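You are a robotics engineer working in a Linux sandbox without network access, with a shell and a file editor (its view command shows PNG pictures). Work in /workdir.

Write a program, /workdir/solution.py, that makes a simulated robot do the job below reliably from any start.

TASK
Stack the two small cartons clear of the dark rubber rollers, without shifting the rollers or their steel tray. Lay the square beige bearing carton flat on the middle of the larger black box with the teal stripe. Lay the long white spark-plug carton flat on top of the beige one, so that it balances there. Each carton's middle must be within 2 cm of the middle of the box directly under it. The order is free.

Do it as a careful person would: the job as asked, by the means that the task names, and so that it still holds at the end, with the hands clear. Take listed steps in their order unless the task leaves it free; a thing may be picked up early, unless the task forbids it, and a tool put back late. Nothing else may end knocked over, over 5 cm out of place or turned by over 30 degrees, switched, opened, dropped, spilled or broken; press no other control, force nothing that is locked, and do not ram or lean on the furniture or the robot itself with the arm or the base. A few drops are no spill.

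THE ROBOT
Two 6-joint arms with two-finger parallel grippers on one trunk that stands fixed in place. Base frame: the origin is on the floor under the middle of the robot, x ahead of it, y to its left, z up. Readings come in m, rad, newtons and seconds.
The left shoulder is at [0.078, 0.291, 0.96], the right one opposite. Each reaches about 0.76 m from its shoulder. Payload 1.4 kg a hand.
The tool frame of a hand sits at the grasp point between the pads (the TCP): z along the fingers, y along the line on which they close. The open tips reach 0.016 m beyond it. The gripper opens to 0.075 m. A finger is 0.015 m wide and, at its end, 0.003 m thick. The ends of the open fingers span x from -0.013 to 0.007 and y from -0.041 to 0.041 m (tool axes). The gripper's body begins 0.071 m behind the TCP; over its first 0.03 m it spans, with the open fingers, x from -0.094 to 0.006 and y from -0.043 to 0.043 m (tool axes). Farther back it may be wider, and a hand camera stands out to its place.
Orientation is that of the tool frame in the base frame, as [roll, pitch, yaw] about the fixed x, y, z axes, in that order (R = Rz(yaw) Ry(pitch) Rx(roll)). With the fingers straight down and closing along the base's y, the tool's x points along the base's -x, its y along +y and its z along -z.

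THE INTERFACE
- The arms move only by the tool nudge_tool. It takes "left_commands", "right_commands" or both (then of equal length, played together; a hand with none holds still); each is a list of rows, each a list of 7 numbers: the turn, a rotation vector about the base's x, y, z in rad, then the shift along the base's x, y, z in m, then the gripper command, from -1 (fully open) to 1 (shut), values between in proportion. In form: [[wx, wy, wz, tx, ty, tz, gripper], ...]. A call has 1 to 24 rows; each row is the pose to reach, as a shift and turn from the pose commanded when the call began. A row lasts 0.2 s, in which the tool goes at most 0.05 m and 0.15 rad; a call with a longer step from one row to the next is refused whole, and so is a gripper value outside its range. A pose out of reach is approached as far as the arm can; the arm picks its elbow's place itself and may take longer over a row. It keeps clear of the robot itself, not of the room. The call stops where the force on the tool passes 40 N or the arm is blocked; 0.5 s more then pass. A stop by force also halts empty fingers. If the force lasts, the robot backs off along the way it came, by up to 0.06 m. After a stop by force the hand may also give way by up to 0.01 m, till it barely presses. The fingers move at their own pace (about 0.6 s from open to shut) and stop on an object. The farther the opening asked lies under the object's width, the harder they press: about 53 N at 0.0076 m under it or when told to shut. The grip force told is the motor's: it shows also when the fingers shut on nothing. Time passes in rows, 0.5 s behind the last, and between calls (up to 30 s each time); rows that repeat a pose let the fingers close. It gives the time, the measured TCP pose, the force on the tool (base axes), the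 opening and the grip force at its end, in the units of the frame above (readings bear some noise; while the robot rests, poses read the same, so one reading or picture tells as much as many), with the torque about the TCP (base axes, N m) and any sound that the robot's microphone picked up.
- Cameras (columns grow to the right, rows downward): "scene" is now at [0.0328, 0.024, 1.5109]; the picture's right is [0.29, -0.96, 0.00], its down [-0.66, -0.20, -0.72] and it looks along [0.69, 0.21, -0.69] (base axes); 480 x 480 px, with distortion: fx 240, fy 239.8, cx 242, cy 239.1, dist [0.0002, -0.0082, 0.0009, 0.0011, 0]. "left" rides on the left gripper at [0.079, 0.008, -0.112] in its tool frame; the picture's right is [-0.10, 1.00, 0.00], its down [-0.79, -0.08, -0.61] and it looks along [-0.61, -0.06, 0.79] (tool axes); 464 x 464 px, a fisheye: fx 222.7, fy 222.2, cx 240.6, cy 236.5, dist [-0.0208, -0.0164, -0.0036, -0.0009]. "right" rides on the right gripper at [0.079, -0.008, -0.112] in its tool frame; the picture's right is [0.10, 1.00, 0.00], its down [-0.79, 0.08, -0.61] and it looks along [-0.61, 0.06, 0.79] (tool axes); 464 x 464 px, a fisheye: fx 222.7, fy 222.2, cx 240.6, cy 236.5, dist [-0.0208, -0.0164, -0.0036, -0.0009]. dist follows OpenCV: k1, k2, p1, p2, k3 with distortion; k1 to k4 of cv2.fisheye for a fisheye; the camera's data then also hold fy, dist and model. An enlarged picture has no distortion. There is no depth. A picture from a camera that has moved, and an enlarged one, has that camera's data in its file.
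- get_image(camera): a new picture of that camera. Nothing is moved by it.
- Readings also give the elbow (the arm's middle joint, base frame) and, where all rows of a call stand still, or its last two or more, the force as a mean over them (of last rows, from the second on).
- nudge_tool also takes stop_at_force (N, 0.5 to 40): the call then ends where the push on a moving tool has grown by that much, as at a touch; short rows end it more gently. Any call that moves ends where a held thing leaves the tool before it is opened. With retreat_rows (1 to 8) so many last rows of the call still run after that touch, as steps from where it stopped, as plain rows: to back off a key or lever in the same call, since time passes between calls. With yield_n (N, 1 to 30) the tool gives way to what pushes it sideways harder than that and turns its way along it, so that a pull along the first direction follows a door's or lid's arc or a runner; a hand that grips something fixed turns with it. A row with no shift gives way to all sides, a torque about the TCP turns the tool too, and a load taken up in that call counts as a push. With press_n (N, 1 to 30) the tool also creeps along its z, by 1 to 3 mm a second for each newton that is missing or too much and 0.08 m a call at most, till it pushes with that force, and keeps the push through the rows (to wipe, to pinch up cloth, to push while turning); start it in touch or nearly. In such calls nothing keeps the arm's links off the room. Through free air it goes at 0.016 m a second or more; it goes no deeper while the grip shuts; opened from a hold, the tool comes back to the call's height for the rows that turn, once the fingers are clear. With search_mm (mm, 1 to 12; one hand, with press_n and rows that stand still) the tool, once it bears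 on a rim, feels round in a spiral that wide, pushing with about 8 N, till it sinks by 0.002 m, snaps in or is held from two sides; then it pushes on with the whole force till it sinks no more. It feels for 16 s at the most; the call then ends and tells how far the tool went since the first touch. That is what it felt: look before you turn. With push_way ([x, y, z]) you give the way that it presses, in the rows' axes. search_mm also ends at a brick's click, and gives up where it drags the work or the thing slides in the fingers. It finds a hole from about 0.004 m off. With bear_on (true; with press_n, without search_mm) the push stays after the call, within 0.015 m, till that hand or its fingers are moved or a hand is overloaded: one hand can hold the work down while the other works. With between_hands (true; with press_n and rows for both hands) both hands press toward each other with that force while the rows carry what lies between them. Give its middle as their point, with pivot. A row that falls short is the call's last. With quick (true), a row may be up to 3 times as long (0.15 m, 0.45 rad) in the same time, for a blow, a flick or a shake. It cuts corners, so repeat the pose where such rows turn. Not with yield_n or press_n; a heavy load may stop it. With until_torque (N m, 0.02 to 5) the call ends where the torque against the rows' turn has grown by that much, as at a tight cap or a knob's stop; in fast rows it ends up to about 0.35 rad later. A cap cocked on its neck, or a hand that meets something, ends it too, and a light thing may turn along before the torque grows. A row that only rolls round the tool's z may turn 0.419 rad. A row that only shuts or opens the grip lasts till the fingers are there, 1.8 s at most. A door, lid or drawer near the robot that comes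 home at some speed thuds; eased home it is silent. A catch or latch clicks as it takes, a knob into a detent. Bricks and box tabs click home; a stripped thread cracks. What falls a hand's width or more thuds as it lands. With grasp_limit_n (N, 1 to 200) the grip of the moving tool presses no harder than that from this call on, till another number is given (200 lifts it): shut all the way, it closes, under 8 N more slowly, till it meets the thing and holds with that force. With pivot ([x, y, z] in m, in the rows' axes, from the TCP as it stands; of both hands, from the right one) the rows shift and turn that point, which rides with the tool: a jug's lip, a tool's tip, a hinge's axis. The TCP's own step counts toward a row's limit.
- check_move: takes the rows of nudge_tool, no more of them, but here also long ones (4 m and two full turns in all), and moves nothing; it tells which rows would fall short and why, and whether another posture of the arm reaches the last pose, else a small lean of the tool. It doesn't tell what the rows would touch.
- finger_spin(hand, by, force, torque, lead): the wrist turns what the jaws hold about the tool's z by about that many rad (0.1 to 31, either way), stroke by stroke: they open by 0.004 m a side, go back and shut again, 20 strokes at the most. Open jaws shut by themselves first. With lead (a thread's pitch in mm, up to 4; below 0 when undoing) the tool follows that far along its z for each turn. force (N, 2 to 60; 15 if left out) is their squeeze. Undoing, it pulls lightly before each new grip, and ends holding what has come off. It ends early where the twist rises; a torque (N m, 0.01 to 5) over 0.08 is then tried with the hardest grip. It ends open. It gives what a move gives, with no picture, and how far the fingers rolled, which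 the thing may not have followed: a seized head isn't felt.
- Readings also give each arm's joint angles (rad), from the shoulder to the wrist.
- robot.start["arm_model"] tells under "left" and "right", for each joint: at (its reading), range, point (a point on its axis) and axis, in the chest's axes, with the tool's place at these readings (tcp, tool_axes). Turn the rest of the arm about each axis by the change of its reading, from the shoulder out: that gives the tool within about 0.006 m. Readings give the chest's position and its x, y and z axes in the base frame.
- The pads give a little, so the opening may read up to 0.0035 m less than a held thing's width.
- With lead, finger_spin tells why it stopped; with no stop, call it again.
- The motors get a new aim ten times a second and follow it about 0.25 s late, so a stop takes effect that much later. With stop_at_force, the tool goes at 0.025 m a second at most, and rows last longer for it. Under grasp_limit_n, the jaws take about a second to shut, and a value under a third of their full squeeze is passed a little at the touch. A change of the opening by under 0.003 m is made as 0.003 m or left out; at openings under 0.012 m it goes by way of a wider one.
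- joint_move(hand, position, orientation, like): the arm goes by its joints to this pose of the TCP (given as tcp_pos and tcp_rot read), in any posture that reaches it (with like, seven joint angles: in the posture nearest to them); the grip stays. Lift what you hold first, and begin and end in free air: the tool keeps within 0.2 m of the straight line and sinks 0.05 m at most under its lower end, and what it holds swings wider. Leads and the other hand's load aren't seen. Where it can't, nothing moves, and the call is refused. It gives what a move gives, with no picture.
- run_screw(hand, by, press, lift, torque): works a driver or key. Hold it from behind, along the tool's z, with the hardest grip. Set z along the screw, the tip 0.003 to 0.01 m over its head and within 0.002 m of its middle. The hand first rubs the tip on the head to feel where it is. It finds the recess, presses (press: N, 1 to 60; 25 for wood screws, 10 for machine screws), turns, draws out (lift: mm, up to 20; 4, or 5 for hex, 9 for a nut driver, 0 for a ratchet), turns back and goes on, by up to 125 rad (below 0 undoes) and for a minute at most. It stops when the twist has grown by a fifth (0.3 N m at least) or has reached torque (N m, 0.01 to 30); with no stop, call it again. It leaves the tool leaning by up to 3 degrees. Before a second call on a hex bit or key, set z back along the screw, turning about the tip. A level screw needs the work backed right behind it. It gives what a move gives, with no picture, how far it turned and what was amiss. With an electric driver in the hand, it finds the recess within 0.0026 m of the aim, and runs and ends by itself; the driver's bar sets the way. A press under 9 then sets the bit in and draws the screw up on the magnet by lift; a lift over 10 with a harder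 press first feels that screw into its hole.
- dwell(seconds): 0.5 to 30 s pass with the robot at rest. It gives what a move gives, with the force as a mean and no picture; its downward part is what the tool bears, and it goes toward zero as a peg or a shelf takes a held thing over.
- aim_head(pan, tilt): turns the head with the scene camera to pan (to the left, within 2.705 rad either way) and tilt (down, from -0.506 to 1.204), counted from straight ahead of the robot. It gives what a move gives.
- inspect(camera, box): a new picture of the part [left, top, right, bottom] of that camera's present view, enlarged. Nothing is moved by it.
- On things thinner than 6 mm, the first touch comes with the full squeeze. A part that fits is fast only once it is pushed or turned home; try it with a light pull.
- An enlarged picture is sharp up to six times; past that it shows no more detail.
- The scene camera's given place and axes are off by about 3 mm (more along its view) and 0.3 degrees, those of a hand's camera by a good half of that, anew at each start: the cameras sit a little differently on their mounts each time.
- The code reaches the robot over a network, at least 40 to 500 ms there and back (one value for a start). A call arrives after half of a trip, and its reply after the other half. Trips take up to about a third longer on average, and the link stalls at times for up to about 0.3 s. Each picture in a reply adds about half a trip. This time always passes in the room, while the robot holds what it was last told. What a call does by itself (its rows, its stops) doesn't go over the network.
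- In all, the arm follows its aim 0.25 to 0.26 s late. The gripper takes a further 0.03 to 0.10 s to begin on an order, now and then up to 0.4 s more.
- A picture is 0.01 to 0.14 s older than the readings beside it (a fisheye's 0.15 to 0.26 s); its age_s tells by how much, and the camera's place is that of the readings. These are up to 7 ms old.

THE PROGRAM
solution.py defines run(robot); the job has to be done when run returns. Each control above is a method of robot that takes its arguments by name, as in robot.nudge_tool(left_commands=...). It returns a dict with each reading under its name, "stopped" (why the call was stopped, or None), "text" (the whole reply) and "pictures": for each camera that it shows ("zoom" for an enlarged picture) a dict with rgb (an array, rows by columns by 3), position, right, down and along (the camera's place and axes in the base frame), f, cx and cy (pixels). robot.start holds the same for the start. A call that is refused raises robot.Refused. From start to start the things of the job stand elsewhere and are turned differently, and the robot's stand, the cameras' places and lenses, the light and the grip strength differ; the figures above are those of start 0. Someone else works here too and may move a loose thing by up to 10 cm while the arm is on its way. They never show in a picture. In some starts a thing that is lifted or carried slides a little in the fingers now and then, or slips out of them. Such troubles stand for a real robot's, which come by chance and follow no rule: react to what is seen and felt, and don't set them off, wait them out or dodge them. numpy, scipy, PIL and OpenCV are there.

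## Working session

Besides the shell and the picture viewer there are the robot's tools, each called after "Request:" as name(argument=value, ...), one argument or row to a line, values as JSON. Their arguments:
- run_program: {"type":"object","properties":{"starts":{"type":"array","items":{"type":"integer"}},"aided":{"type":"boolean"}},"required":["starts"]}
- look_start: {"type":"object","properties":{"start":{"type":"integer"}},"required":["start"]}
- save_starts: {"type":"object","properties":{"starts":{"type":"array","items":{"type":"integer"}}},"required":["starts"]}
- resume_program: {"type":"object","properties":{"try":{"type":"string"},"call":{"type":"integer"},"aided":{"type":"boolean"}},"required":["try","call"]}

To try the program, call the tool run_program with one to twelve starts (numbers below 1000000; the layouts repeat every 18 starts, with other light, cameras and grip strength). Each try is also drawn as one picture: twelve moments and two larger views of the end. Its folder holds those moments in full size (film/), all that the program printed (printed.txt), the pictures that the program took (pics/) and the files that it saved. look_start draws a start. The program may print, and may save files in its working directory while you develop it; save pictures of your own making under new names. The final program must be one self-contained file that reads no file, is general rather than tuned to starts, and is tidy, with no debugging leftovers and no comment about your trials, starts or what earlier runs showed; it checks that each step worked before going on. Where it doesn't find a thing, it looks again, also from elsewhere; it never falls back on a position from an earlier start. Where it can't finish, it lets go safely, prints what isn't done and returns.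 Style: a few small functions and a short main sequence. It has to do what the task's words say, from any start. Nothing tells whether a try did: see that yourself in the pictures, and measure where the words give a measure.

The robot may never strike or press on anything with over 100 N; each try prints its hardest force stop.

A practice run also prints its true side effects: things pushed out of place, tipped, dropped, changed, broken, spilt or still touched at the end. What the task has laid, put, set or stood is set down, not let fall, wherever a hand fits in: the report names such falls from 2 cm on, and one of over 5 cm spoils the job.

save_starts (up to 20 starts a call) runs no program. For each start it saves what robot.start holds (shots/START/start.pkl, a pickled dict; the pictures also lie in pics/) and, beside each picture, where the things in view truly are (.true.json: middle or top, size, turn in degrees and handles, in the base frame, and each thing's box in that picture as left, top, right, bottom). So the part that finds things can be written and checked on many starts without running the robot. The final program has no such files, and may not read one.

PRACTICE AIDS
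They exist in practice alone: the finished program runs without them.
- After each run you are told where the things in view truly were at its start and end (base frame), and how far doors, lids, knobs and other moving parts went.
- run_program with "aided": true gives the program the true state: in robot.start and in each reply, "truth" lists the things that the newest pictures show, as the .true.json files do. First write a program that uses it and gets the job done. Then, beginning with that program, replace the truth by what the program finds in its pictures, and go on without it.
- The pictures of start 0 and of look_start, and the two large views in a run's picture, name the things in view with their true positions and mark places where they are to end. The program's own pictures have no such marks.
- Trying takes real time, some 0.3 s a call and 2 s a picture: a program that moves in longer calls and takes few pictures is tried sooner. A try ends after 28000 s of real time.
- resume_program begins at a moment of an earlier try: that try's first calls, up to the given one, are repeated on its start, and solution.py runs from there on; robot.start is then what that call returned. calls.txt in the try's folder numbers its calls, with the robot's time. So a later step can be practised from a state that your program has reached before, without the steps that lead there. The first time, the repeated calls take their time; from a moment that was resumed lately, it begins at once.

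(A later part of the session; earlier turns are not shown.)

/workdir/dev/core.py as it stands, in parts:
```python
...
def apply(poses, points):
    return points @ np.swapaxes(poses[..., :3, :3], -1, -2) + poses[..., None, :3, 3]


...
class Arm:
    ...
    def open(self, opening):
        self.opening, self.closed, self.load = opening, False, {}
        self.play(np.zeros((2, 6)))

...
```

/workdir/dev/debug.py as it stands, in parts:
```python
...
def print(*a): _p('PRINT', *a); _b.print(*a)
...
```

```bash
cd /workdir; grep -v ' find \| settle \| park to' runs/031_start81000/trace.txt | sed 's/  */ /g; s/\[ /[/g; s/\. / /g; s/\.\]/]/g' | cut -c1-260 | sed -n 1,50p; python3 dev/shiftcheck.py runs/031_start81000 runs/031_start81006
```

```text
MOVES {}
 truth beari [643 -22 842] 0/20 brake [585 178 820] -124/0 spark [537 -40 850] 0/0
 stack False beige 0.00 white 0.36 loose 0.86
WORLD black [580.8 175.6 820 ] tray [569.3 -40.2 812.5] beige [644 -24.1 839.9] [-180 -21 -0] white [535.9 -43 850 ] [-180 0 0]
STEP ('left', 'beige', array([580.8, 175.6, 840 ])) black cost 2.7 open 75 rel [169 -0 0] left err [0 0 0] [0 0 0] right err [0 0 0] [0 0 0]
 16s #6 l pick to [330 130 1000] hd -14 tl 29 x1 off [-5.2 3.7 1.1] 0.9 lag 1 w 75.2 F [-0.6 1.7 -0.1]
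 19s #7 l pick to [587 -0.9 960 ] hd -10 tl 48 x1 off [-1.3 -2 2.2] 0.5 lag 3 w 75.2 F [-5.6 2.8 -1.1]
 truth beari [643 -22 842] 0/20 brake [585 178 820] -124/0 spark [537 -40 850] 0/0 handl [570 -3 819] 0/0 handl [570 -40 819] 0/0 handl [570 -77 819] 0/0 steel [570 -40 812] 0/0
 v2 locate all 0.58 d [5.5 13 15.8] [-0.6 3.8 1.3]
 v2 sight beige 0.61 d [1.5 0.2 1.7] [0.1 0.2 -0.2]
 24s #10 l approach to [602.3 -16.6 938.2] hd -6 tl 51 x1 off [3.8 -1.2 6.4] 1.3 lag 10 w 75.2 F [1.2 -0.3 0.7]
 25s #11 l approach to [608 -17.8 921.8] hd -6 tl 51 x1 off [-0.8 -0.1 -1.5] 0.5 lag 8 w 75.2 F [-1.7 0.4 0.7]
 27s #12 l approach to [612.2 -18.7 909.7] hd -6 tl 51 x1 off [-0.9 0.8 -2.8] 0.8 lag 6 w 75.2 F [-3.1 2 0 ]
 truth beari [643 -22 842] 0/20 brake [585 178 820] -124/0 spark [537 -40 850] 0/0 handl [570 -3 819] 0/0 handl [570 -40 819] 0/0 steel [570 -40 812] 0/0 handl [570 -77 819] 0/0
 v3 sight beige 0.68 d [-1 1.8 1.6] [-0 0 -0.4]
 30s #15 l approach to [619.9 -20.3 887.2] hd -6 tl 51 x1 off [0.3 -0.8 2.2] 0.6 lag 8 w 75.2 F [-1 0.1 2 ]
 32s #16 l approach to [622.7 -20.8 879.2] hd -6 tl 51 x1 off [0.4 -0.8 -3.9] 0.4 lag 4 w 75.2 F [3.7 -3.4 1.3]
 truth beari [643 -22 842] 0/20 brake [585 178 820] -124/0 spark [537 -40 850] 0/0 handl [570 -3 819] 0/0 handl [570 -40 819] 0/0 steel [570 -40 812] 0/0 handl [570 -77 819] 0/0
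 v4 sight beige 0.50 d [-1.2 0.5 0.4] [-0 0.1 -0.3]
 37s #19 l approach to [627.2 -22 859.4] hd -5 tl 51 x1 off [-0.1 -0.2 3.1] 0.2 lag 7 w 75.2 F [-5.9 2.3 0.2]
 39s #20 l approach to [630.3 -22.5 853.2] hd -5 tl 51 x1 off [-0.1 0.4 3.1] 0.3 lag 10 w 75.2 F [-3.5 1 1.4]
 41s #21 l approach to [631.7 -22.7 852.1] hd -5 tl 51 x1 off [-0.6 0.2 -0.3] 0.4 lag 10 w 75.2 F [-0.5 0.5 1.7]
 shut 0.0552 13.9
 46s #23 l carry to [617.3 -19.5 916.4] hd -6 tl 51 x1 off [-1.7 4.7 -21.5] 2.6 lag -18 w 55.2 F [3.6 -1.6 -1.3]
 truth beari [637 -11 884] -8/22 brake [585 178 820] -124/0 spark [536 -39 850] 1/0 handl [570 -3 819] 0/0 handl [569 -39 819] 1/0 steel [570 -40 812] 0/0 handl [570 -77 819] 0/0
 v5 check_hold beige 0.49 d [14.7 -0.4 8.3] [0 0 -0.3]
 v5 locate all 0.45 d [-3 -4 1.3] [0 -0.3 0.1]
 51s #26 l carry to [601.1 29.2 900.7] hd -4 tl 55 x1 off [-3.1 -4 14 ] 1.8 lag -3 w 55.2 F [-10.3 5.6 -1.7]
 truth beari [627 21 917] -7/14 brake [585 178 820] -124/0 spark [536 -39 850] 1/0 handl [570 -3 819] 0/0 handl [569 -39 819] 1/0 steel [570 -40 812] 0/0 handl [570 -77 819] 0/0
 v6 check_hold beige 0.47 d [-1.8 0.8 -0.6] [0.7 -0 -1.1]
 v6 locate all 0.50 d [7 4.3 -0.6] [0.1 0.1 0.2]
 58s #31 l carry to [591.9 77.2 898.4] hd -3 tl 59 x1 off [-0.7 1.6 -13.4] 1.8 lag -14 w 55.2 F [4.4 -3.1 -2.3]
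 truth beari [616 82 880] -5/13 brake [585 178 820] -124/0 spark [536 -39 850] 1/0 handl [570 -3 819] 0/0 handl [569 -39 819] 1/0 steel [570 -40 812] 0/0 handl [570 -77 819] 0/0
 v7 check_hold beige 0.54 d [-1.5 -0.3 -0.6] [0 0 -0]
 v7 locate all 0.48 d [0.2 -1.4 -0.6] [0.5 0.2 0.1]
 64s #34 l carry to [575.7 126.4 888.2] hd -1 tl 63 x1 off [1.1 -0.3 2.4] 0.4 lag -12 w 55.2 F [4.2 -3 -2.4]
 truth beari [602 129 890] -4/8 brake [585 178 820] -124/0 spark [536 -39 850] 1/0 handl [570 -3 819] 0/0 handl [569 -39 819] 1/0 steel [570 -40 812] 0/0 handl [570 -77 819] 0/0
 v8 check_hold beige 0.51 d [0.6 0.1 0.3] [0 0 -0.1]
 v8 locate all 0.45 d [1.9 -0.5 1.4] [0.3 0.2 -0.2]
 68s #37 l carry to [559.6 175.6 893.8] hd -0 tl 67 x1 off [1.1 0.5 0.4] 0.3 lag -12 w 55.2 F [3.7 -2.2 -2.8]
 truth beari [587 181 895] -3/4 brake [585 178 820] -124/0 spark [536 -39 850] 1/0 handl [570 -3 819] 0/0 handl [569 -39 819] 1/0 steel [570 -40 812] 0/0 handl [570 -77 819] 0/0
 v9 check_hold beige 0.54 d [1.2 -0.3 0.4] [-0.7 -0 -0.4]
 v9 locate all 0.42 d [1.1 -2.3 0.8] [0.2 -0.2 -0.2]
 v9 sight black 0.56 d [-0.3 -0.6 -0.2] [-0 -0.3 -0.5]
 73s #40 l lay to [551.6 174.7 878.3] hd 2 tl 67 x1 off [3 1.8 12.1] 1.8 lag 1 w 55.2 F [0.7 1 1.1]
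 75s #41 l lay to [552.5 174.7 875.7] hd 2 tl 67 x1 off [-0.9 0.5 0.8] 0.3 lag 2 w 55.2 F [-0.4 1.6 0.3]
 76s #42 l lay to [554.8 174.8 868.9] hd 2 tl 67 x1 off [-4.7 1.2 -7.5] 1.5 lag -6 w 55.2 F [-2.8 1.9 0.2]
 truth beari [577 182 860] 0/5 brake [585 178 820] -124/0 spark [536 -39 850] 1/0 handl [570 -3 819] 0/0 handl [569 -39 819] 1/0 steel [570 -40 812] 0/0 handl [570 -77 819] 0/0
 v10 check_hold beige 0.48 d [0.2 -0.1 0 ] [-0.2 -0 -0.3]
 v10 locate all 0.44 d [0.4 -2.1 -0.1] [0.3 0.2 0.2]
81000 left 0.0mm(0.96) right 0.0mm(0.92) tray 0.0mm(0.99)
81006 left 0.0mm(0.93) right 0.0mm(0.98) tray 0.0mm(1.00)
```

```bash
cd /workdir; grep -v ' find \| settle \| park to' runs/031_start81006/trace.txt | sed 's/  */ /g; s/\[ /[/g; s/\. / /g; s/\.\]/]/g' | cut -c1-260 | sed -n 1,50p
```

```text
MOVES {}
 truth beari [693 -72 842] 0/20 brake [626 66 820] -91/0 spark [587 -90 850] 0/0
 stack False beige 0.00 white 0.43 loose 0.82
WORLD black [622.1 70.2 820 ] tray [618.8 -85.6 812.5] beige [690.1 -66.8 840.4] [179 -21 1] white [583.7 -84.4 850 ] [179 0 0]
STEP ('right', 'white', array([548.3, -244.9, 800 ])) table cost 0.1 open 56 rel [180 0 0] left err [0 0 0] [0 0 0] right err [0 0 0] [0 0 0]
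 18s #8 r pick to [330 -170 1000] hd 14 tl 29 x1 off [-8.1 -1.5 -3.4] 1.1 lag -3 w 56.0 F [-2.3 -2.4 -1.1]
 21s #9 r pick to [542.8 -85 961.7] hd -1 tl 33 x1 off [2.7 3.7 6.5] 1.0 lag 3 w 56.0 F [-11.5 -5.8 -3.9]
 truth beari [693 -72 842] 0/20 brake [626 66 820] -91/0 spark [587 -90 850] 0/0 handl [620 -90 819] 0/0 handl [620 -53 819] 0/0 handl [620 -127 819] 0/0 steel [620 -90 812] 0/0
 v2 locate all 0.54 d [-5.5 -4.2 -2.7] [-2.2 -1.7 2.7]
 v2 sight white 0.81 d [1.8 -0 0.8] [0 -0.9 -0.1]
 25s #12 r approach to [552.5 -84 936.3] hd -1 tl 32 x1 off [0.4 -2.4 2.1] 1.1 lag 5 w 56.0 F [-4.1 -1.4 -0.2]
 26s #13 r approach to [556.8 -84.1 924 ] hd -1 tl 32 x1 off [1.1 1.9 -0.4] 0.5 lag 5 w 56.0 F [0.1 1.3 1.3]
 28s #14 r approach to [559 -84.1 917.6] hd -1 tl 32 x1 off [0.1 0.3 0.9] 0.4 lag 6 w 56.0 F [-2.1 -0.1 0.9]
 truth beari [693 -72 842] 0/20 brake [626 66 820] -91/0 spark [587 -90 850] 0/0 handl [620 -90 819] 0/0 handl [620 -127 819] 0/0 handl [620 -53 819] 0/0 steel [620 -90 812] 0/0
 v3 sight white 0.75 d [-0.8 -1.4 0.6] [0 -0.2 0.5]
 31s #17 r approach to [565.6 -84.2 898.7] hd -1 tl 32 x1 off [-0.2 -0.1 2.8] 0.5 lag 9 w 56.0 F [-1.3 0 1.4]
 32s #18 r approach to [568.5 -84.2 890.5] hd -1 tl 32 x1 off [-0.3 -0.7 -2 ] 0.2 lag 7 w 56.0 F [-2.7 0.2 1.2]
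 truth beari [693 -72 842] 0/20 brake [626 66 820] -91/0 spark [587 -90 850] 0/0 handl [620 -90 819] 0/0 handl [620 -127 819] 0/0 handl [620 -53 819] 0/0 steel [620 -90 812] 0/0
 v4 sight white 0.71 d [0.4 -0 0.1] [0.1 -0.1 0.2]
 36s #21 r approach to [574.5 -84.4 871.5] hd -1 tl 32 x1 off [-1.2 -0.2 -1.9] 0.4 lag 5 w 56.0 F [-4.5 -1.3 -0.3]
 38s #22 r approach to [575.7 -84.4 862.6] hd -1 tl 32 x1 off [0.2 0.5 -0.4] 0.1 lag 4 w 56.0 F [-4.7 -2.6 -1.6]
 shut 0.0275 9.1
 44s #24 r carry to [567.5 -83.5 919.8] hd -0 tl 32 x1 off [-3.4 -4.7 -20.9] 2.3 lag -16 w 27.5 F [-0.1 0.7 -2.4]
 truth beari [694 -72 841] 0/20 brake [626 66 820] -91/0 spark [573 -96 884] 0/2 handl [620 -90 819] 0/0 handl [620 -127 819] 0/0 handl [620 -53 819] 0/0 steel [620 -90 812] 0/0
 v5 check_hold white 0.60 d [1.3 0.4 -1.2] [-0.2 -0 -0.4]
 v5 locate all 0.51 d [0.8 3.9 1.2] [-0.2 -0.6 -0.3]
 48s #27 r carry to [559.1 -124.5 890 ] hd 2 tl 32 x1 off [-1.1 2.1 4.5] 0.5 lag -11 w 27.5 F [6 3 -0.9]
 49s #28 r carry to [557.3 -124.5 899 ] hd 2 tl 32 x1 off [0.3 1.2 1.4] 0.4 lag -10 w 27.5 F [3.8 2.7 -1.4]
 truth beari [694 -72 841] 0/20 brake [626 66 820] -91/0 spark [566 -124 884] 3/1 handl [620 -127 819] 0/0 handl [620 -90 819] 0/0 steel [620 -90 812] 0/0 handl [620 -53 819] 0/0
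 v6 check_hold white 0.62 d [-0.3 -0.2 0.2] [-0.5 0 -0.3]
 v6 locate all 0.49 d [-1.4 -1.7 0.4] [0.5 -0.1 0 ]
 53s #31 r carry to [548.9 -165.6 890.9] hd 5 tl 32 x1 off [-0.7 -0.2 -0.7] 0.3 lag -10 w 27.5 F [3.4 1.9 -1.5]
 truth beari [694 -72 841] 0/20 brake [626 66 820] -91/0 spark [558 -167 875] 5/1 handl [620 -127 819] 0/0 handl [620 -90 819] 0/0 steel [620 -90 812] 0/0 handl [620 -53 819] 0/0
 v7 check_hold white 0.61 d [0.5 0.1 -0.7] [-0.3 -0 0.1]
 v7 locate all 0.54 d [-0.8 -3 -0.7] [0.1 0.1 -0.4]
 57s #34 r carry to [542.2 -206.5 876 ] hd 7 tl 33 x1 off [0.9 0.5 -0.5] 0.3 lag -11 w 27.5 F [6.5 2.2 -0.9]
 truth beari [694 -72 841] 0/20 brake [626 66 820] -91/0 spark [554 -208 861] 8/1 handl [620 -127 819] 0/0 handl [620 -90 819] 0/0 steel [620 -90 812] 0/0 handl [620 -53 819] 0/0
 v8 check_hold white 0.59 d [1 -0.1 -0.1] [0.1 -0 0 ]
 v8 locate all 0.53 d [-0.1 -1.5 -1.5] [0.4 0 -0.2]
 62s #37 r carry to [535.6 -247.1 861 ] hd 10 tl 33 x1 off [0.1 0.3 1.3] 0.3 lag -9 w 27.5 F [4.5 2.8 0.1]
 truth beari [694 -72 841] 0/20 brake [626 66 820] -91/0 spark [546 -249 850] 11/1 handl [620 -127 819] 0/0 handl [620 -90 819] 0/0 steel [620 -90 812] 0/0 handl [620 -53 819] 0/0
 v9 check_hold white 0.60 d [-0 0.1 0.1] [-0 -0 -0.1]
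 v9 locate all 0.51 d [0.1 1 1.7] [0.4 -0.3 -0.1]
 65s #40 r lay to [540.1 -247.1 849.7] hd 11 tl 33 x1 off [1.6 0.1 12.9] 1.7 lag 4 w 27.5 F [-1.4 0.2 0.8]
 67s #41 r lay to [540.3 -247 849.1] hd 11 tl 33 x1 off [-2.2 -0.5 -4.4] 0.5 lag -1 w 27.5 F [-1.9 0.2 0.2]
 truth beari [694 -72 841] 0/20 brake [626 66 820] -91/0 spark [548 -249 831] 11/1 handl [620 -127 819] 0/0 handl [620 -90 819] 0/0 steel [620 -90 812] 0/0 handl [620 -53 819] 0/0
 v10 check_hold white 0.63 d [-0.3 0.4 -0.5] [0.3 0 0.3]
 v10 locate all 0.48 d [1.1 0.8 0.7] [0 -0 -0.1]
 70s #44 r lay to [541.7 -247.1 835.4] hd 10 tl 33 x1 off [2.6 -0.7 3.7] 0.7 lag 3 w 27.5 F [0.6 0.1 2 ]
 72s #45 r lay to [542.5 -246.9 833 ] hd 10 tl 33 x1 off [-0.4 -0.5 -0.8] 0.1 lag 2 w 27.5 F [-2.2 0.4 0.9]
```

```bash
cd /workdir; cat > solution.py <<'E'
import numpy as np
def run(robot):
    s = robot.start
    for side in ("left", "right"):
        print(side, np.round(np.array(s[side + "_tcp_pos"]) * 1000, 1), np.round(np.degrees(s[side + "_tcp_rot"]), 1), s[side + "_force"], s[side + "_width"], np.round(s[side + "_joint angles"], 3))
    for cam in (CAM, "scene"):
        r = robot.get_image(camera=cam)
        print(cam, *[f'{t["name"][:5]} {np.array(t["centre"])*1000} {t["yaw"]:.0f}/{t["tilt"]}' for t in r['truth'] if t['name'][:5] in ('beari', 'spark', 'steel', 'handl')])
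    robot.inspect(camera="scene", box=[200, 150, 340, 290])
CAM = "left"
E
```

```text
(no output)
```

Request:
resume_program(
  try="030_start81000",
  call=22,
  aided=true,
)

```text
start 81000: the program ran to its end; ended at 44 s after 3 calls; force stops 0; side effects: none; picture: runs/032_start81000/film.png
truly, at the start (base frame, m): bearing box middle [0.643, -0.022, 0.842], turned 0.0 degrees; brake shoe box middle [0.585, 0.178, 0.82], turned -124.0 degrees; spark plug box middle [0.537, -0.04, 0.85], turned 0.0 degrees; blast air valve middle [0.338, 0.43, 0.935], turned to -0.0 degrees (shut 0.0, open 90.0); handlebar grip middle [0.57, -0.077, 0.819], turned 0.0 degrees; handlebar grip middle [0.57, -0.04, 0.819], turned 0.0 degrees; steel parts tray middle [0.57, -0.04, 0.812], turned 0.0 degrees; handlebar grip middle [0.57, -0.003, 0.819], turned 0.0 degrees; filter press door middle [0.724, 0.087, 0.934], turned to 0.0 degrees (shut 0.0, open 110.0)
truly, at the end (base frame, m): bearing box middle [0.643, -0.022, 0.842], turned 0.0 degrees; brake shoe box middle [0.585, 0.178, 0.82], turned -124.0 degrees; spark plug box middle [0.537, -0.04, 0.85], turned 0.0 degrees; handlebar grip middle [0.57, -0.003, 0.819], turned 0.0 degrees; handlebar grip middle [0.57, -0.04, 0.819], turned 0.0 degrees; steel parts tray middle [0.57, -0.04, 0.812], turned 0.0 degrees; handlebar grip middle [0.57, -0.077, 0.819], turned 0.0 degrees; filter press door middle [0.724, 0.087, 0.934], turned to 0.0 degrees (shut 0.0, open 110.0); drain jug middle [0.729, -0.238, 0.875], turned -160.0 degrees; filter press ram middle [0.81, 0.09, 1.057], slid to 0.0 (shut 0.0, open 0.155); filter press key middle [0.726, 0.09, 1.13], slid to -0.0 (shut 0.0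, open 0.004); waste oil bucket handle middle [0.7, -0.063, 0.438], turned to 93.0 degrees (shut 93.0, open -93.0)
truly, parts that move: blast air valve turns from 0 (shut) to 90 (open) degrees: -0 at the start, -0 to -0 on the way, -0 at the end; filter press door turns from 0 (shut) to 110 (open) degrees: 0 at the start, 0 to 0 on the way, 0 at the end; filter press key slides from 0 (shut) to 4 (open) mm: -0 at the start, -0 to -0 on the way, -0 at the end; filter press ram slides from 0 (shut) to 155 (open) mm: 0 at the start, 0 to 0 on the way, 0 at the end; waste oil bucket handle turns from 93 (shut) to -93 (open) degrees: 93 at the start, 93 to 93 on the way, 93 at the end
left [644.3 -14.  838.2] [-177.4   45.9  171.5] [-1.7, 0.1, 0.8] 0.0752 [0.532 1.292 0.    0.499 0.576 1.799 0.271]
right [ 219.8 -329.3  999.8] [-179.8    0.4  179.6] [0.8, 0.4, 0.6] 0.0752 [-0.143 -0.257  0.     1.967  1.422  1.573 -0.136]
left beari [643. -22. 842.] 0/20 spark [537. -40. 850.] 0/0 handl [570.  -3. 819.] 0/0 handl [570. -40. 819.] 0/0 steel [570. -40. 812.] 0/0 handl [570. -77. 819.] 0/0
scene beari [643. -22. 842.] 0/20 spark [537. -40. 850.] 0/0 handl [570.  -3. 819.] 0/0 handl [570. -40. 819.] 0/0 steel [570. -40. 812.] 0/0 handl [570. -77. 819.] 0/0
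```

Request:
resume_program(
  try="030_start81000",
  call=23,
  aided=true,
)

```text
start 81000: the program ran to its end; ended at 47 s after 3 calls; force stops 0; side effects: bearing box is still touched; picture: runs/033_start81000/film.png
truly, at the start (base frame, m): bearing box middle [0.643, -0.022, 0.842], turned 0.0 degrees; brake shoe box middle [0.585, 0.178, 0.82], turned -124.0 degrees; spark plug box middle [0.537, -0.04, 0.85], turned 0.0 degrees; blast air valve middle [0.338, 0.43, 0.935], turned to -0.0 degrees (shut 0.0, open 90.0); handlebar grip middle [0.57, -0.077, 0.819], turned 0.0 degrees; handlebar grip middle [0.57, -0.04, 0.819], turned 0.0 degrees; steel parts tray middle [0.57, -0.04, 0.812], turned 0.0 degrees; handlebar grip middle [0.57, -0.003, 0.819], turned 0.0 degrees; filter press door middle [0.724, 0.087, 0.934], turned to 0.0 degrees (shut 0.0, open 110.0)
truly, at the end (base frame, m): bearing box middle [0.646, -0.02, 0.841], turned -4.0 degrees; brake shoe box middle [0.585, 0.178, 0.82], turned -124.0 degrees; spark plug box middle [0.537, -0.04, 0.85], turned 0.0 degrees; handlebar grip middle [0.57, -0.003, 0.819], turned 0.0 degrees; handlebar grip middle [0.57, -0.04, 0.819], turned 0.0 degrees; steel parts tray middle [0.57, -0.04, 0.812], turned 0.0 degrees; handlebar grip middle [0.57, -0.077, 0.819], turned 0.0 degrees; filter press door middle [0.724, 0.087, 0.934], turned to 0.0 degrees (shut 0.0, open 110.0); drain jug middle [0.729, -0.238, 0.875], turned -160.0 degrees; filter press ram middle [0.81, 0.09, 1.057], slid to 0.0 (shut 0.0, open 0.155); filter press key middle [0.726, 0.09, 1.13], slid to -0.0 (shut 0.0, open 0.004); waste oil bucket handle middle [0.7, -0.063, 0.438], turned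 to 93.0 degrees (shut 93.0, open -93.0)
truly, parts that move: blast air valve turns from 0 (shut) to 90 (open) degrees: -0 at the start, -0 to -0 on the way, -0 at the end; filter press door turns from 0 (shut) to 110 (open) degrees: 0 at the start, 0 to 0 on the way, 0 at the end; filter press ram slides from 0 (shut) to 155 (open) mm: 0 at the start, 0 to 0 on the way, 0 at the end; filter press key slides from 0 (shut) to 4 (open) mm: -0 at the start, -0 to -0 on the way, -0 at the end; waste oil bucket handle turns from 93 (shut) to -93 (open) degrees: 93 at the start, 93 to 93 on the way, 93 at the end
left [646.4 -14.5 835.3] [-176.9   46.2  171.8] [-0.2, -0.8, 0.3] 0.0576 [0.531 1.3   0.    0.494 0.565 1.794 0.271]
right [ 219.9 -329.3  999.8] [-179.8    0.4  179.6] [1.2, 0.4, 1.1] 0.0752 [-0.143 -0.257  0.     1.967  1.422  1.573 -0.136]
left beari [646. -20. 841.] -4/20 spark [537. -40. 850.] 0/0 handl [570.  -3. 819.] 0/0 handl [570. -40. 819.] 0/0 steel [570. -40. 812.] 0/0 handl [570. -77. 819.] 0/0
scene beari [646. -20. 841.] -4/20 spark [537. -40. 850.] 0/0 handl [570.  -3. 819.] 0/0 handl [570. -40. 819.] 0/0 steel [570. -40. 812.] 0/0 handl [570. -77. 819.] 0/0
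```

Request:
resume_program(
  try="030_start81000",
  call=24,
  aided=true,
)

```text
start 81000: the program ran to its end; ended at 50 s after 3 calls; force stops 0; side effects: bearing box is still touched; picture: runs/034_start81000/film.png
truly, at the start (base frame, m): bearing box middle [0.643, -0.022, 0.842], turned 0.0 degrees; brake shoe box middle [0.585, 0.178, 0.82], turned -124.0 degrees; spark plug box middle [0.537, -0.04, 0.85], turned 0.0 degrees; blast air valve middle [0.338, 0.43, 0.935], turned to -0.0 degrees (shut 0.0, open 90.0); handlebar grip middle [0.57, -0.077, 0.819], turned 0.0 degrees; handlebar grip middle [0.57, -0.04, 0.819], turned 0.0 degrees; steel parts tray middle [0.57, -0.04, 0.812], turned 0.0 degrees; handlebar grip middle [0.57, -0.003, 0.819], turned 0.0 degrees; filter press door middle [0.724, 0.087, 0.934], turned to 0.0 degrees (shut 0.0, open 110.0)
truly, at the end (base frame, m): bearing box middle [0.626, -0.01, 0.89], turned -5.0 degrees; brake shoe box middle [0.585, 0.178, 0.82], turned -124.0 degrees; spark plug box middle [0.532, -0.039, 0.85], turned -3.0 degrees; handlebar grip middle [0.573, -0.002, 0.819], turned -2.0 degrees; handlebar grip middle [0.562, -0.04, 0.819], turned -4.0 degrees; steel parts tray middle [0.578, -0.04, 0.812], turned -3.0 degrees; handlebar grip middle [0.575, -0.076, 0.819], turned -3.0 degrees; filter press door middle [0.724, 0.087, 0.934], turned to 0.0 degrees (shut 0.0, open 110.0); drain jug middle [0.729, -0.238, 0.875], turned -160.0 degrees; filter press ram middle [0.81, 0.09, 1.057], slid to 0.0 (shut 0.0, open 0.155); filter press key middle [0.726, 0.09, 1.13], slid to -0.0 (shut 0.0, open 0.004)
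truly, parts that move: blast air valve turns from 0 (shut) to 90 (open) degrees: -0 at the start, -0 to -0 on the way, -0 at the end; filter press door turns from 0 (shut) to 110 (open) degrees: 0 at the start, 0 to 0 on the way, 0 at the end; filter press ram slides from 0 (shut) to 155 (open) mm: 0 at the start, 0 to 0 on the way, 0 at the end; filter press key slides from 0 (shut) to 4 (open) mm: -0 at the start, -0 to -0 on the way, -0 at the end; waste oil bucket handle turns from 93 (shut) to -93 (open) degrees: 93 at the start, 93 to 93 on the way, 93 at the end
left [626.5  -4.  885. ] [-178.2   43.9  170.8] [2.3, -1.8, -2.4] 0.0568 [0.532 1.157 0.    0.559 0.686 1.794 0.272]
right [ 219.7 -329.3  999.8] [-179.8    0.4  179.6] [0.8, 0.3, 0.5] 0.0752 [-0.143 -0.257  0.     1.967  1.422  1.573 -0.136]
left beari [626. -10. 890.] -5/25 spark [532. -39. 850.] -3/0 handl [573.  -2. 819.] -2/0 handl [562. -40. 819.] -4/0 steel [578. -40. 812.] -3/0 handl [575. -76. 819.] -3/0
scene beari [626. -10. 890.] -5/25 spark [532. -39. 850.] -3/0 handl [573.  -2. 819.] -2/0 handl [562. -40. 819.] -4/0 steel [578. -40. 812.] -3/0 handl [575. -76. 819.] -3/0
```

```bash
cd /workdir; cat > solution.py <<'E'
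import numpy as np
def run(robot):
    def show(s):
        r = robot.get_image(camera="left")
        print(np.round(np.array(s["left_tcp_pos"]) * 1000, 1), np.round(np.degrees(s["left_tcp_rot"][1]), 1), s["left_force"], np.round(s["left_joint angles"], 3)[[0,1,3,4]],
          *[f'{t["name"][:5]} {np.array(t["centre"])*1000}' for t in r['truth'] if t['name'][:5] in ('beari', 'steel')])
    show(robot.start)
    for i in range(8):
        d = np.array([0, 0, 0, -14, 3, 64.6]) / 10000
        show(robot.nudge_tool(left_commands=[[*map(float, d), 1.0]] * 2))
E
```

```text
(no output)
```

Request:
resume_program(
  try="030_start81000",
  call=23,
  aided=true,
)

```text
start 81000: the program ran to its end; ended at 61 s after 17 calls; force stops 0; side effects: bearing box is still touched; picture: runs/035_start81000/film.png
truly, at the start (base frame, m): bearing box middle [0.643, -0.022, 0.842], turned 0.0 degrees; brake shoe box middle [0.585, 0.178, 0.82], turned -124.0 degrees; spark plug box middle [0.537, -0.04, 0.85], turned 0.0 degrees; blast air valve middle [0.338, 0.43, 0.935], turned to -0.0 degrees (shut 0.0, open 90.0); handlebar grip middle [0.57, -0.077, 0.819], turned 0.0 degrees; handlebar grip middle [0.57, -0.04, 0.819], turned 0.0 degrees; steel parts tray middle [0.57, -0.04, 0.812], turned 0.0 degrees; handlebar grip middle [0.57, -0.003, 0.819], turned 0.0 degrees; filter press door middle [0.724, 0.087, 0.934], turned to 0.0 degrees (shut 0.0, open 110.0)
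truly, at the end (base frame, m): bearing box middle [0.632, -0.012, 0.868], turned -6.0 degrees; brake shoe box middle [0.585, 0.178, 0.82], turned -124.0 degrees; spark plug box middle [0.537, -0.04, 0.85], turned 0.0 degrees; handlebar grip middle [0.57, -0.003, 0.819], turned 0.0 degrees; handlebar grip middle [0.569, -0.04, 0.819], turned 0.0 degrees; steel parts tray middle [0.571, -0.04, 0.812], turned 0.0 degrees; handlebar grip middle [0.571, -0.077, 0.819], turned 0.0 degrees; filter press door middle [0.724, 0.087, 0.934], turned to 0.0 degrees (shut 0.0, open 110.0); drain jug middle [0.729, -0.238, 0.875], turned -160.0 degrees; filter press ram middle [0.81, 0.09, 1.057], slid to 0.0 (shut 0.0, open 0.155); filter press key middle [0.726, 0.09, 1.13], slid to -0.0 (shut 0.0, open 0.004); waste oil bucket handle middle [0.7, -0.063, 0.438], turned to 93.0 degrees (shut 93.0, open -93.0)
truly, parts that move: blast air valve turns from 0 (shut) to 90 (open) degrees: -0 at the start, -0 to -0 on the way, -0 at the end; filter press door turns from 0 (shut) to 110 (open) degrees: 0 at the start, 0 to 0 on the way, 0 at the end; filter press ram slides from 0 (shut) to 155 (open) mm: 0 at the start, 0 to 0 on the way, 0 at the end; filter press key slides from 0 (shut) to 4 (open) mm: -0 at the start, -0 to -0 on the way, -0 at the end; waste oil bucket handle turns from 93 (shut) to -93 (open) degrees: 93 at the start, 93 to 93 on the way, 93 at the end
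[646.4 -14.5 835.3] 46.2 [-0.2, -0.8, 0.3] [0.531 1.3   0.494 0.565] beari [646. -20. 841.] steel [570. -40. 812.]
[646.4 -14.5 835.5] 46.2 [1.2, -0.2, 0.3] [0.531 1.3   0.496 0.564] beari [646. -20. 841.] steel [570. -40. 812.]
[643.3 -12.7 836.3] 45.6 [-7.9, 5.5, -2.5] [0.531 1.281 0.524 0.565] beari [644. -19. 841.] steel [570. -40. 812.]
[641.1 -10.9 837.5] 45.1 [-5.5, 3.3, -2.0] [0.531 1.272 0.532 0.576] beari [642. -17. 842.] steel [570. -40. 812.]
[636.4  -9.1 839.9] 44.1 [1.2, -1.1, -2.1] [0.531 1.257 0.545 0.599] beari [637. -15. 844.] steel [571. -40. 812.]
[635.3  -8.  845.7] 44.0 [4.5, -2.2, -1.8] [0.531 1.241 0.552 0.607] beari [636. -14. 850.] steel [571. -40. 812.]
[633.   -7.5 851. ] 43.8 [1.4, -1.6, -2.7] [0.532 1.227 0.555 0.623] beari [634. -13. 855.] steel [571. -40. 812.]
[631.5  -6.6 854.1] 43.4 [2.3, -1.6, -2.6] [0.532 1.223 0.548 0.641] beari [632. -12. 858.] steel [571. -40. 812.]
[630.9  -6.  864.1] 43.9 [1.9, -0.5, -2.4] [0.532 1.199 0.559 0.644] beari [632. -12. 868.] steel [571. -40. 812.]
```

```bash
cd /workdir; cat > dev/probe_lift.py <<'E'
import numpy as np
from scipy.spatial.transform import Rotation as R
def run(robot):
    def show(s):
        r = robot.get_image(camera="left")
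        print(np.round(np.array(s["left_tcp_pos"]) * 1000, 1), np.round(np.degrees(s["left_tcp_rot"][1]), 1), s["left_force"], np.round(s["left_joint angles"], 3)[[0,1,3,4]],
          *[f'{t["name"][:5]} {np.array(t["centre"])*1000}' for t in r['truth'] if t['name'][:5] in ('beari', 'steel', 'handl')])
    s = robot.start
    show(s)
    if MODE == 'plain':
        d = np.array([0, 0, 0, -14, 3, 66]) / 1000
    else:
        p = np.array(s["left_tcp_pos"]); rot = R.from_euler('xyz', s["left_tcp_rot"])
        sh = np.array([.06, .3, .96]); out = (p + rot.apply((-.044, 0, -.166)) - sh) * (1, 1, 0); out /= np.linalg.norm(out)
        arm = p - sh - .02 * out
        turn = np.cross(out, (0, 0, 1)) * .05 / (arm @ out)
        d = np.r_[turn, R.from_rotvec(turn).apply(arm) - arm]
    shares = np.sin(np.linspace(0, np.pi / 2, 7)[1:]) ** 2
    show(robot.nudge_tool(left_commands=[[*map(float, d * k), 1.0] for k in [*shares, 1]]))
E
(cat dev/probe_lift.py; echo "MODE='plain'") > solution.py
```

```text
(no output)
```

Request:
resume_program(
  try="030_start81000",
  call=23,
  aided=true,
)

```text
start 81000: the program ran to its end; ended at 49 s after 3 calls; force stops 0; side effects: bearing box is still touched; picture: runs/036_start81000/film.png
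truly, at the start (base frame, m): bearing box middle [0.643, -0.022, 0.842], turned 0.0 degrees; brake shoe box middle [0.585, 0.178, 0.82], turned -124.0 degrees; spark plug box middle [0.537, -0.04, 0.85], turned 0.0 degrees; blast air valve middle [0.338, 0.43, 0.935], turned to -0.0 degrees (shut 0.0, open 90.0); handlebar grip middle [0.57, -0.077, 0.819], turned 0.0 degrees; handlebar grip middle [0.57, -0.04, 0.819], turned 0.0 degrees; steel parts tray middle [0.57, -0.04, 0.812], turned 0.0 degrees; handlebar grip middle [0.57, -0.003, 0.819], turned 0.0 degrees; filter press door middle [0.724, 0.087, 0.934], turned to 0.0 degrees (shut 0.0, open 110.0)
truly, at the end (base frame, m): bearing box middle [0.631, -0.011, 0.883], turned -3.0 degrees; brake shoe box middle [0.585, 0.178, 0.82], turned -124.0 degrees; spark plug box middle [0.536, -0.04, 0.85], turned 0.0 degrees; handlebar grip middle [0.57, -0.003, 0.819], turned 0.0 degrees; handlebar grip middle [0.568, -0.039, 0.819], turned 0.0 degrees; steel parts tray middle [0.57, -0.04, 0.812], turned 0.0 degrees; handlebar grip middle [0.57, -0.077, 0.819], turned 0.0 degrees; filter press door middle [0.724, 0.087, 0.934], turned to 0.0 degrees (shut 0.0, open 110.0); drain jug middle [0.729, -0.238, 0.875], turned -160.0 degrees; filter press ram middle [0.81, 0.09, 1.057], slid to 0.0 (shut 0.0, open 0.155); filter press key middle [0.726, 0.09, 1.13], slid to -0.0 (shut 0.0, open 0.004)
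truly, parts that move: blast air valve turns from 0 (shut) to 90 (open) degrees: -0 at the start, -0 to -0 on the way, -0 at the end; filter press door turns from 0 (shut) to 110 (open) degrees: 0 at the start, 0 to 0 on the way, 0 at the end; filter press ram slides from 0 (shut) to 155 (open) mm: 0 at the start, 0 to 0 on the way, 0 at the end; filter press key slides from 0 (shut) to 4 (open) mm: -0 at the start, -0 to -0 on the way, -0 at the end; waste oil bucket handle turns from 93 (shut) to -93 (open) degrees: 93 at the start, 93 to 93 on the way, 93 at the end
[646.4 -14.5 835.3] 46.2 [-0.2, -0.8, 0.3] [0.531 1.3   0.494 0.565] beari [646. -20. 841.] handl [570.  -3. 819.] handl [570. -40. 819.] steel [570. -40. 812.] handl [570. -77. 819.]
[628.7  -6.4 879.7] 44.0 [6.3, -2.1, -1.1] [0.534 1.185 0.527 0.688] beari [631. -11. 883.] handl [570.  -3. 819.] handl [568. -39. 819.] steel [570. -40. 812.] handl [570. -77. 819.]
```

```bash
cd /workdir; (cat dev/probe_lift.py; echo "MODE='shoulder'") > solution.py
```

```text
(no output)
```

Request:
resume_program(
  try="030_start81000",
  call=23,
  aided=true,
)

```text
start 81000: the program ran to its end; ended at 49 s after 3 calls; force stops 0; side effects: bearing box is still touched; picture: runs/037_start81000/film.png
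truly, at the start (base frame, m): bearing box middle [0.643, -0.022, 0.842], turned 0.0 degrees; brake shoe box middle [0.585, 0.178, 0.82], turned -124.0 degrees; spark plug box middle [0.537, -0.04, 0.85], turned 0.0 degrees; blast air valve middle [0.338, 0.43, 0.935], turned to -0.0 degrees (shut 0.0, open 90.0); handlebar grip middle [0.57, -0.077, 0.819], turned 0.0 degrees; handlebar grip middle [0.57, -0.04, 0.819], turned 0.0 degrees; steel parts tray middle [0.57, -0.04, 0.812], turned 0.0 degrees; handlebar grip middle [0.57, -0.003, 0.819], turned 0.0 degrees; filter press door middle [0.724, 0.087, 0.934], turned to 0.0 degrees (shut 0.0, open 110.0)
truly, at the end (base frame, m): bearing box middle [0.648, -0.021, 0.87], turned -4.0 degrees; brake shoe box middle [0.585, 0.178, 0.82], turned -124.0 degrees; spark plug box middle [0.537, -0.04, 0.85], turned 0.0 degrees; handlebar grip middle [0.57, -0.003, 0.819], turned 0.0 degrees; handlebar grip middle [0.57, -0.04, 0.819], turned 0.0 degrees; steel parts tray middle [0.57, -0.04, 0.812], turned 0.0 degrees; handlebar grip middle [0.57, -0.077, 0.819], turned 0.0 degrees; filter press door middle [0.724, 0.087, 0.934], turned to 0.0 degrees (shut 0.0, open 110.0); drain jug middle [0.729, -0.238, 0.875], turned -160.0 degrees; filter press ram middle [0.81, 0.09, 1.057], slid to 0.0 (shut 0.0, open 0.155); filter press key middle [0.726, 0.09, 1.13], slid to -0.0 (shut 0.0, open 0.004); waste oil bucket handle middle [0.7, -0.063, 0.438], turned to 93.0 degrees (shut 93.0, open -93.0)
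truly, parts that move: blast air valve turns from 0 (shut) to 90 (open) degrees: -0 at the start, -0 to -0 on the way, -0 at the end; filter press door turns from 0 (shut) to 110 (open) degrees: 0 at the start, 0 to 0 on the way, 0 at the end; filter press ram slides from 0 (shut) to 155 (open) mm: 0 at the start, 0 to 0 on the way, 0 at the end; filter press key slides from 0 (shut) to 4 (open) mm: -0 at the start, -0 to -0 on the way, -0 at the end; waste oil bucket handle turns from 93 (shut) to -93 (open) degrees: 93 at the start, 93 to 93 on the way, 93 at the end
[646.4 -14.5 835.3] 46.2 [-0.2, -0.8, 0.3] [0.531 1.3   0.494 0.565] beari [646. -20. 841.] handl [570.  -3. 819.] handl [570. -40. 819.] steel [570. -40. 812.] handl [570. -77. 819.]
[647.2 -14.2 865.1] 47.9 [2.5, -0.4, -1.4] [0.529 1.229 0.539 0.557] beari [648. -21. 870.] handl [570.  -3. 819.] handl [570. -40. 819.] steel [570. -40. 812.] handl [570. -77. 819.]
```

```bash
cd /workdir; sed -n 5,34p runs/030_start81006/calls.txt | tr '\n' ';'; cat runs/030_start81006/printed.txt; cat > solution.py <<'E'
import numpy as np
def run(robot):
    s = robot.start
    side = "right"
    print(side, np.round(np.array(s[side + "_tcp_pos"]) * 1000, 1), np.round(np.degrees(s[side + "_tcp_rot"]), 1), s[side + "_force"], s[side + "_wrist_torque"], s[side + "_width"], np.round(s[side + "_joint angles"], 3), s.get('stopped'))
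    r = robot.get_image(camera=side)
    print(*[f'{t["name"][:5]} {np.array(t["centre"])*1000} {t["yaw"]:.0f}/{t["tilt"]}' for t in r['truth'] if t['name'][:5] in ('beari', 'spark', 'steel', 'handl')])
E
```

```text
5 9.2 s aim_head;6 9.4 s get_image;7 10.5 s inspect;8 17.2 s nudge_tool;9 20.4 s nudge_tool;10 21.3 s nudge_tool;11 21.5 s get_image;12 24.9 s nudge_tool;13 26.2 s nudge_tool;14 27.5 s nudge_tool;15 28.7 s nudge_tool;16 29.6 s nudge_tool;17 29.8 s get_image;18 31.9 s nudge_tool;19 33.2 s nudge_tool;20 34.4 s nudge_tool;21 35.3 s nudge_tool;22 36.2 s nudge_tool;23 36.5 s get_image;24 38.8 s nudge_tool;25 39.7 s nudge_tool;26 40.7 s nudge_tool;27 40.9 s get_image;28 44.2 s nudge_tool;29 46.3 s nudge_tool;30 47.4 s nudge_tool;31 49.2 s nudge_tool;32 52.5 s nudge_tool;33 55.1 s nudge_tool;34 56.3 s aim_head;Looking again: the right arm was stopped in row 3 (right hand): the force on the tool passed its limit at 40 N (the readings are from after the stop); the commanded pose is now the measured one.
Both cartons are stacked on the black box.
```

Request:
resume_program(
  try="030_start81006",
  call=27,
  aided=true,
)

```text
start 81006: the program ran to its end; ended at 42 s after 1 calls; force stops 0; side effects: none; picture: runs/038_start81006/film.png
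truly, at the start (base frame, m): bearing box middle [0.693, -0.072, 0.842], turned 0.0 degrees; brake shoe box middle [0.626, 0.066, 0.82], turned -91.0 degrees; spark plug box middle [0.587, -0.09, 0.85], turned 0.0 degrees; blast air valve middle [0.388, 0.38, 0.935], turned to -0.0 degrees (shut 0.0, open 90.0); handlebar grip middle [0.62, -0.127, 0.819], turned 0.0 degrees; handlebar grip middle [0.62, -0.09, 0.819], turned 0.0 degrees; steel parts tray middle [0.62, -0.09, 0.812], turned 0.0 degrees; handlebar grip middle [0.62, -0.053, 0.819], turned 0.0 degrees
truly, at the end (base frame, m): bearing box middle [0.693, -0.072, 0.842], turned 0.0 degrees; brake shoe box middle [0.626, 0.066, 0.82], turned -91.0 degrees; spark plug box middle [0.587, -0.09, 0.85], turned 0.0 degrees; handlebar grip middle [0.62, -0.053, 0.819], turned 0.0 degrees; handlebar grip middle [0.62, -0.09, 0.819], turned 0.0 degrees; steel parts tray middle [0.62, -0.09, 0.812], turned 0.0 degrees; handlebar grip middle [0.62, -0.127, 0.819], turned 0.0 degrees; filter press door middle [0.774, 0.037, 0.934], turned to 0.0 degrees (shut 0.0, open 110.0); blast air valve middle [0.388, 0.38, 0.935], turned to -0.0 degrees (shut 0.0, open 90.0); drain jug middle [0.779, -0.288, 0.875], turned -160.0 degrees; filter press ram middle [0.86, 0.04, 1.057], slid to 0.0 (shut 0.0, open 0.155); filter press key middle [0.776, 0.04, 1.13], slid to -0.0 (shut 0.0, open 0.004)
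truly, parts that move: blast air valve turns from 0 (shut) to 90 (open) degrees: -0 at the start, -0 to -0 on the way, -0 at the end; filter press door turns from 0 (shut) to 110 (open) degrees: 0 at the start, 0 to 0 on the way, 0 at the end; filter press key slides from 0 (shut) to 4 (open) mm: -0 at the start, -0 to -0 on the way, -0 at the end; filter press ram slides from 0 (shut) to 155 (open) mm: 0 at the start, 0 to 0 on the way, 0 at the end; waste oil bucket handle turns from 93 (shut) to -93 (open) degrees: 93 at the start, 93 to 93 on the way, 93 at the end
right [676.8 -60.7 887. ] [-179.5   53.1  169. ] [4.5, 3.7, 1.2] [-0.01, 0.01, -0.01] 0.0751 [0.471 1.264 0.    0.415 0.656 2.093 0.44 ] None
beari [693. -72. 842.] 0/20 spark [587. -90. 850.] 0/0 handl [620. -53. 819.] 0/0 handl [620. -90. 819.] 0/0 steel [620. -90. 812.] 0/0 handl [ 620. -127.  819.] 0/0
```

Request:
resume_program(
  try="030_start81006",
  call=28,
  aided=true,
)

```text
start 81006: the program ran to its end; ended at 45 s after 1 calls; force stops 0; side effects: none; picture: runs/039_start81006/film.png
truly, at the start (base frame, m): bearing box middle [0.693, -0.072, 0.842], turned 0.0 degrees; brake shoe box middle [0.626, 0.066, 0.82], turned -91.0 degrees; spark plug box middle [0.587, -0.09, 0.85], turned 0.0 degrees; blast air valve middle [0.388, 0.38, 0.935], turned to -0.0 degrees (shut 0.0, open 90.0); handlebar grip middle [0.62, -0.127, 0.819], turned 0.0 degrees; handlebar grip middle [0.62, -0.09, 0.819], turned 0.0 degrees; steel parts tray middle [0.62, -0.09, 0.812], turned 0.0 degrees; handlebar grip middle [0.62, -0.053, 0.819], turned 0.0 degrees
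truly, at the end (base frame, m): bearing box middle [0.693, -0.072, 0.842], turned 0.0 degrees; brake shoe box middle [0.626, 0.066, 0.82], turned -91.0 degrees; spark plug box middle [0.587, -0.09, 0.85], turned 0.0 degrees; handlebar grip middle [0.62, -0.053, 0.819], turned 0.0 degrees; handlebar grip middle [0.62, -0.09, 0.819], turned 0.0 degrees; steel parts tray middle [0.62, -0.09, 0.812], turned 0.0 degrees; handlebar grip middle [0.62, -0.127, 0.819], turned 0.0 degrees; filter press door middle [0.774, 0.037, 0.934], turned to 0.0 degrees (shut 0.0, open 110.0); drain jug middle [0.779, -0.288, 0.875], turned -160.0 degrees; filter press ram middle [0.86, 0.04, 1.057], slid to 0.0 (shut 0.0, open 0.155); filter press key middle [0.776, 0.04, 1.13], slid to -0.0 (shut 0.0, open 0.004)
truly, parts that move: blast air valve turns from 0 (shut) to 90 (open) degrees: -0 at the start, -0 to -0 on the way, -0 at the end; filter press door turns from 0 (shut) to 110 (open) degrees: 0 at the start, 0 to 0 on the way, 0 at the end; filter press ram slides from 0 (shut) to 155 (open) mm: 0 at the start, 0 to 0 on the way, 0 at the end; filter press key slides from 0 (shut) to 4 (open) mm: -0 at the start, -0 to -0 on the way, -0 at the end
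right [681.5 -59.8 873.8] [-179.9   53.4  168.6] [-7.9, -4.2, 0.3] [0.0, -0.07, -0.04] 0.0751 [0.469 1.304 0.    0.391 0.635 2.093 0.44 ] None
beari [693. -72. 842.] 0/20 spark [587. -90. 850.] 0/0 handl [620. -53. 819.] 0/0 handl [620. -90. 819.] 0/0 steel [620. -90. 812.] 0/0 handl [ 620. -127.  819.] 0/0
```

```bash
cd /workdir; cat > dev/t_force.py <<'E'
import glob,pickle,numpy as np
rows=[];shuts=[]
for f in sorted(glob.glob('runs/*/log.pkl')):
    if int(f.split('/')[1][:3])<18: continue
    try: L,_=pickle.load(open(f,'rb'))
    except Exception as e: continue
    for e in L:
        if e['kind']=='call' and e['name']=='nudge_tool':
            h=[x for x in e['args'] if 'commands' in x][0].split('_')[0]; r=e['reply']
            j=r[h+'_joint angles'][3]
            if 'stop_at_force' not in e['args']: rows.append((j,np.linalg.norm(r[h+'_force'])))
            if 'grasp_limit_n' in e['args'] and r[h+'_width']>.05: shuts.append((int(f.split('start')[1].split('/')[0])%18,h[0],round(j,2),round(np.degrees(r[h+'_tcp_rot'][1])),f.split('/')[1]))
            if r['stopped'] and '40 N' in r['stopped']: print(f,e['n'],j)
a=np.array(rows)
for lo,hi in zip([0,.3,.4,.45,.5,.6,.7,.9,1.2],[.3,.4,.45,.5,.6,.7,.9,1.2,3]):
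    s=a[(a[:,0]>=lo)&(a[:,0]<hi),1]
    if len(s): print(lo,hi,len(s),np.percentile(s,[50,90,99,100]).round(1))
for s in sorted(shuts): print(s[:4],end=' ')
E
python3 dev/t_force.py; cat dev/t_plan.py
```

```text
0 0.3 1 [6.7 6.7 6.7 6.7]
0.3 0.4 9 [4.3 5.1 5.6 5.6]
0.4 0.45 8 [ 6.9 10.  10.7 10.8]
0.45 0.5 15 [ 4.  11.4 13.  13.1]
0.5 0.6 55 [ 3.9  7.8 14.2 15.1]
0.6 0.7 178 [ 4.5  9.5 15.  16.5]
0.7 0.9 786 [ 4.9  9.1 14.  16.8]
0.9 1.2 2103 [ 6.2  8.3 13.2 15.9]
1.2 3 3527 [ 3.5  5.9  8.1 13. ]
(0, 'l', 0.51, 47) (0, 'l', 0.59, 49) (0, 'l', 0.62, 35) (0, 'l', 0.65, 49) (0, 'l', 0.66, 49) (0, 'l', 0.67, 32) (0, 'l', 0.67, 47) (1, 'l', 0.91, 46) (1, 'l', 0.91, 47) (1, 'l', 0.92, 46) (1, 'l', 1.01, 47) (2, 'l', 0.91, 41) (2, 'r', 0.75, 41) (2, 'r', 0.76, 41) (3, 'l', 0.83, 48) (3, 'r', 0.61, 32) (3, 'r', 0.63, 50) (3, 'r', 0.67, 50) (3, 'r', 0.67, 50) (3, 'r', 0.81, 31) (3, 'r', 0.82, 32) (4, 'l', 0.53, 47) (4, 'l', 0.72, 50) (4, 'l', 0.74, -7) (5, 'l', 0.64, 47) (5, 'l', 0.68, 48) (6, 'r', 0.65, 50) (6, 'r', 0.68, 52) (7, 'l', 0.88, 54) (7, 'l', 0.93, 53) (8, 'l', 0.91, 52) (9, 'l', 0.81, 44) (9, 'r', 0.47, 38) (9, 'r', 0.51, 36) (9, 'r', 0.6, 36) (9, 'r', 0.78, 47) (10, 'l', 0.86, 53) (11, 'r', 0.6, 38) (11, 'r', 0.66, 38) (12, 'l', 0.9, 48) (12, 'l', 0.91, 48) (12, 'l', 0.92, 49) (13, 'l', 0.55, 45) (13, 'l', 0.61, 46) (13, 'l', 0.67, 46) (13, 'l', 0.73, 48) (13, 'l', 0.73, 50) (13, 'l', 1.52, 41) (14, 'l', 0.58, 47) (15, 'l', 0.67, 36) (15, 'r', 0.68, 39) (15, 'r', 0.77, 41) (15, 'r', 0.78, 40) (15, 'r', 2.33, 54) (16, 'l', 0.74, 47) (16, 'r', 0.69, 51) (16, 'r', 0.73, 52) (17, 'l', 0.92, 54) import sys,time
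from core import *
from drops import LAY
np.set_printoptions(precision=3,suppress=True,linewidth=200)
class A:
    def __init__(s,side): s.side=side; s.error=np.eye(4)
def solve(W,verbose=True):
    arms=[A('left'),A('right')]; W=dict(W); out=[]
    for k in range(6):
        if all(rests_on(W,n) for n in CARTONS): return out
        try: p=next_step(arms,W)
        except Trouble as t: return out+['STUCK']
        T=p.grasp.place
        out.append(f"{p.arm.side[0]}:{p.name[:2]}>{p.base[:2]}({p.grasp.cost:.1f},hd{np.degrees(np.arctan2(-T[0,1],T[1,1])):.0f},tl{np.degrees(np.arccos(-T[2,2])):.0f},ro{np.degrees(np.arcsin(T[2,1])):.0f},op{p.grasp.opening*1000:.0f})")
        W[p.name]=levelled(p.landing@p.grasp.held,p.spot+[0,0,SIZE[p.name][2]/2])
    return out+['LOOP']
if __name__=='__main__':
    for i in range(18):
        t=time.time(); print(i,*solve(LAY[i]),f'{time.time()-t:.1f}s')
```

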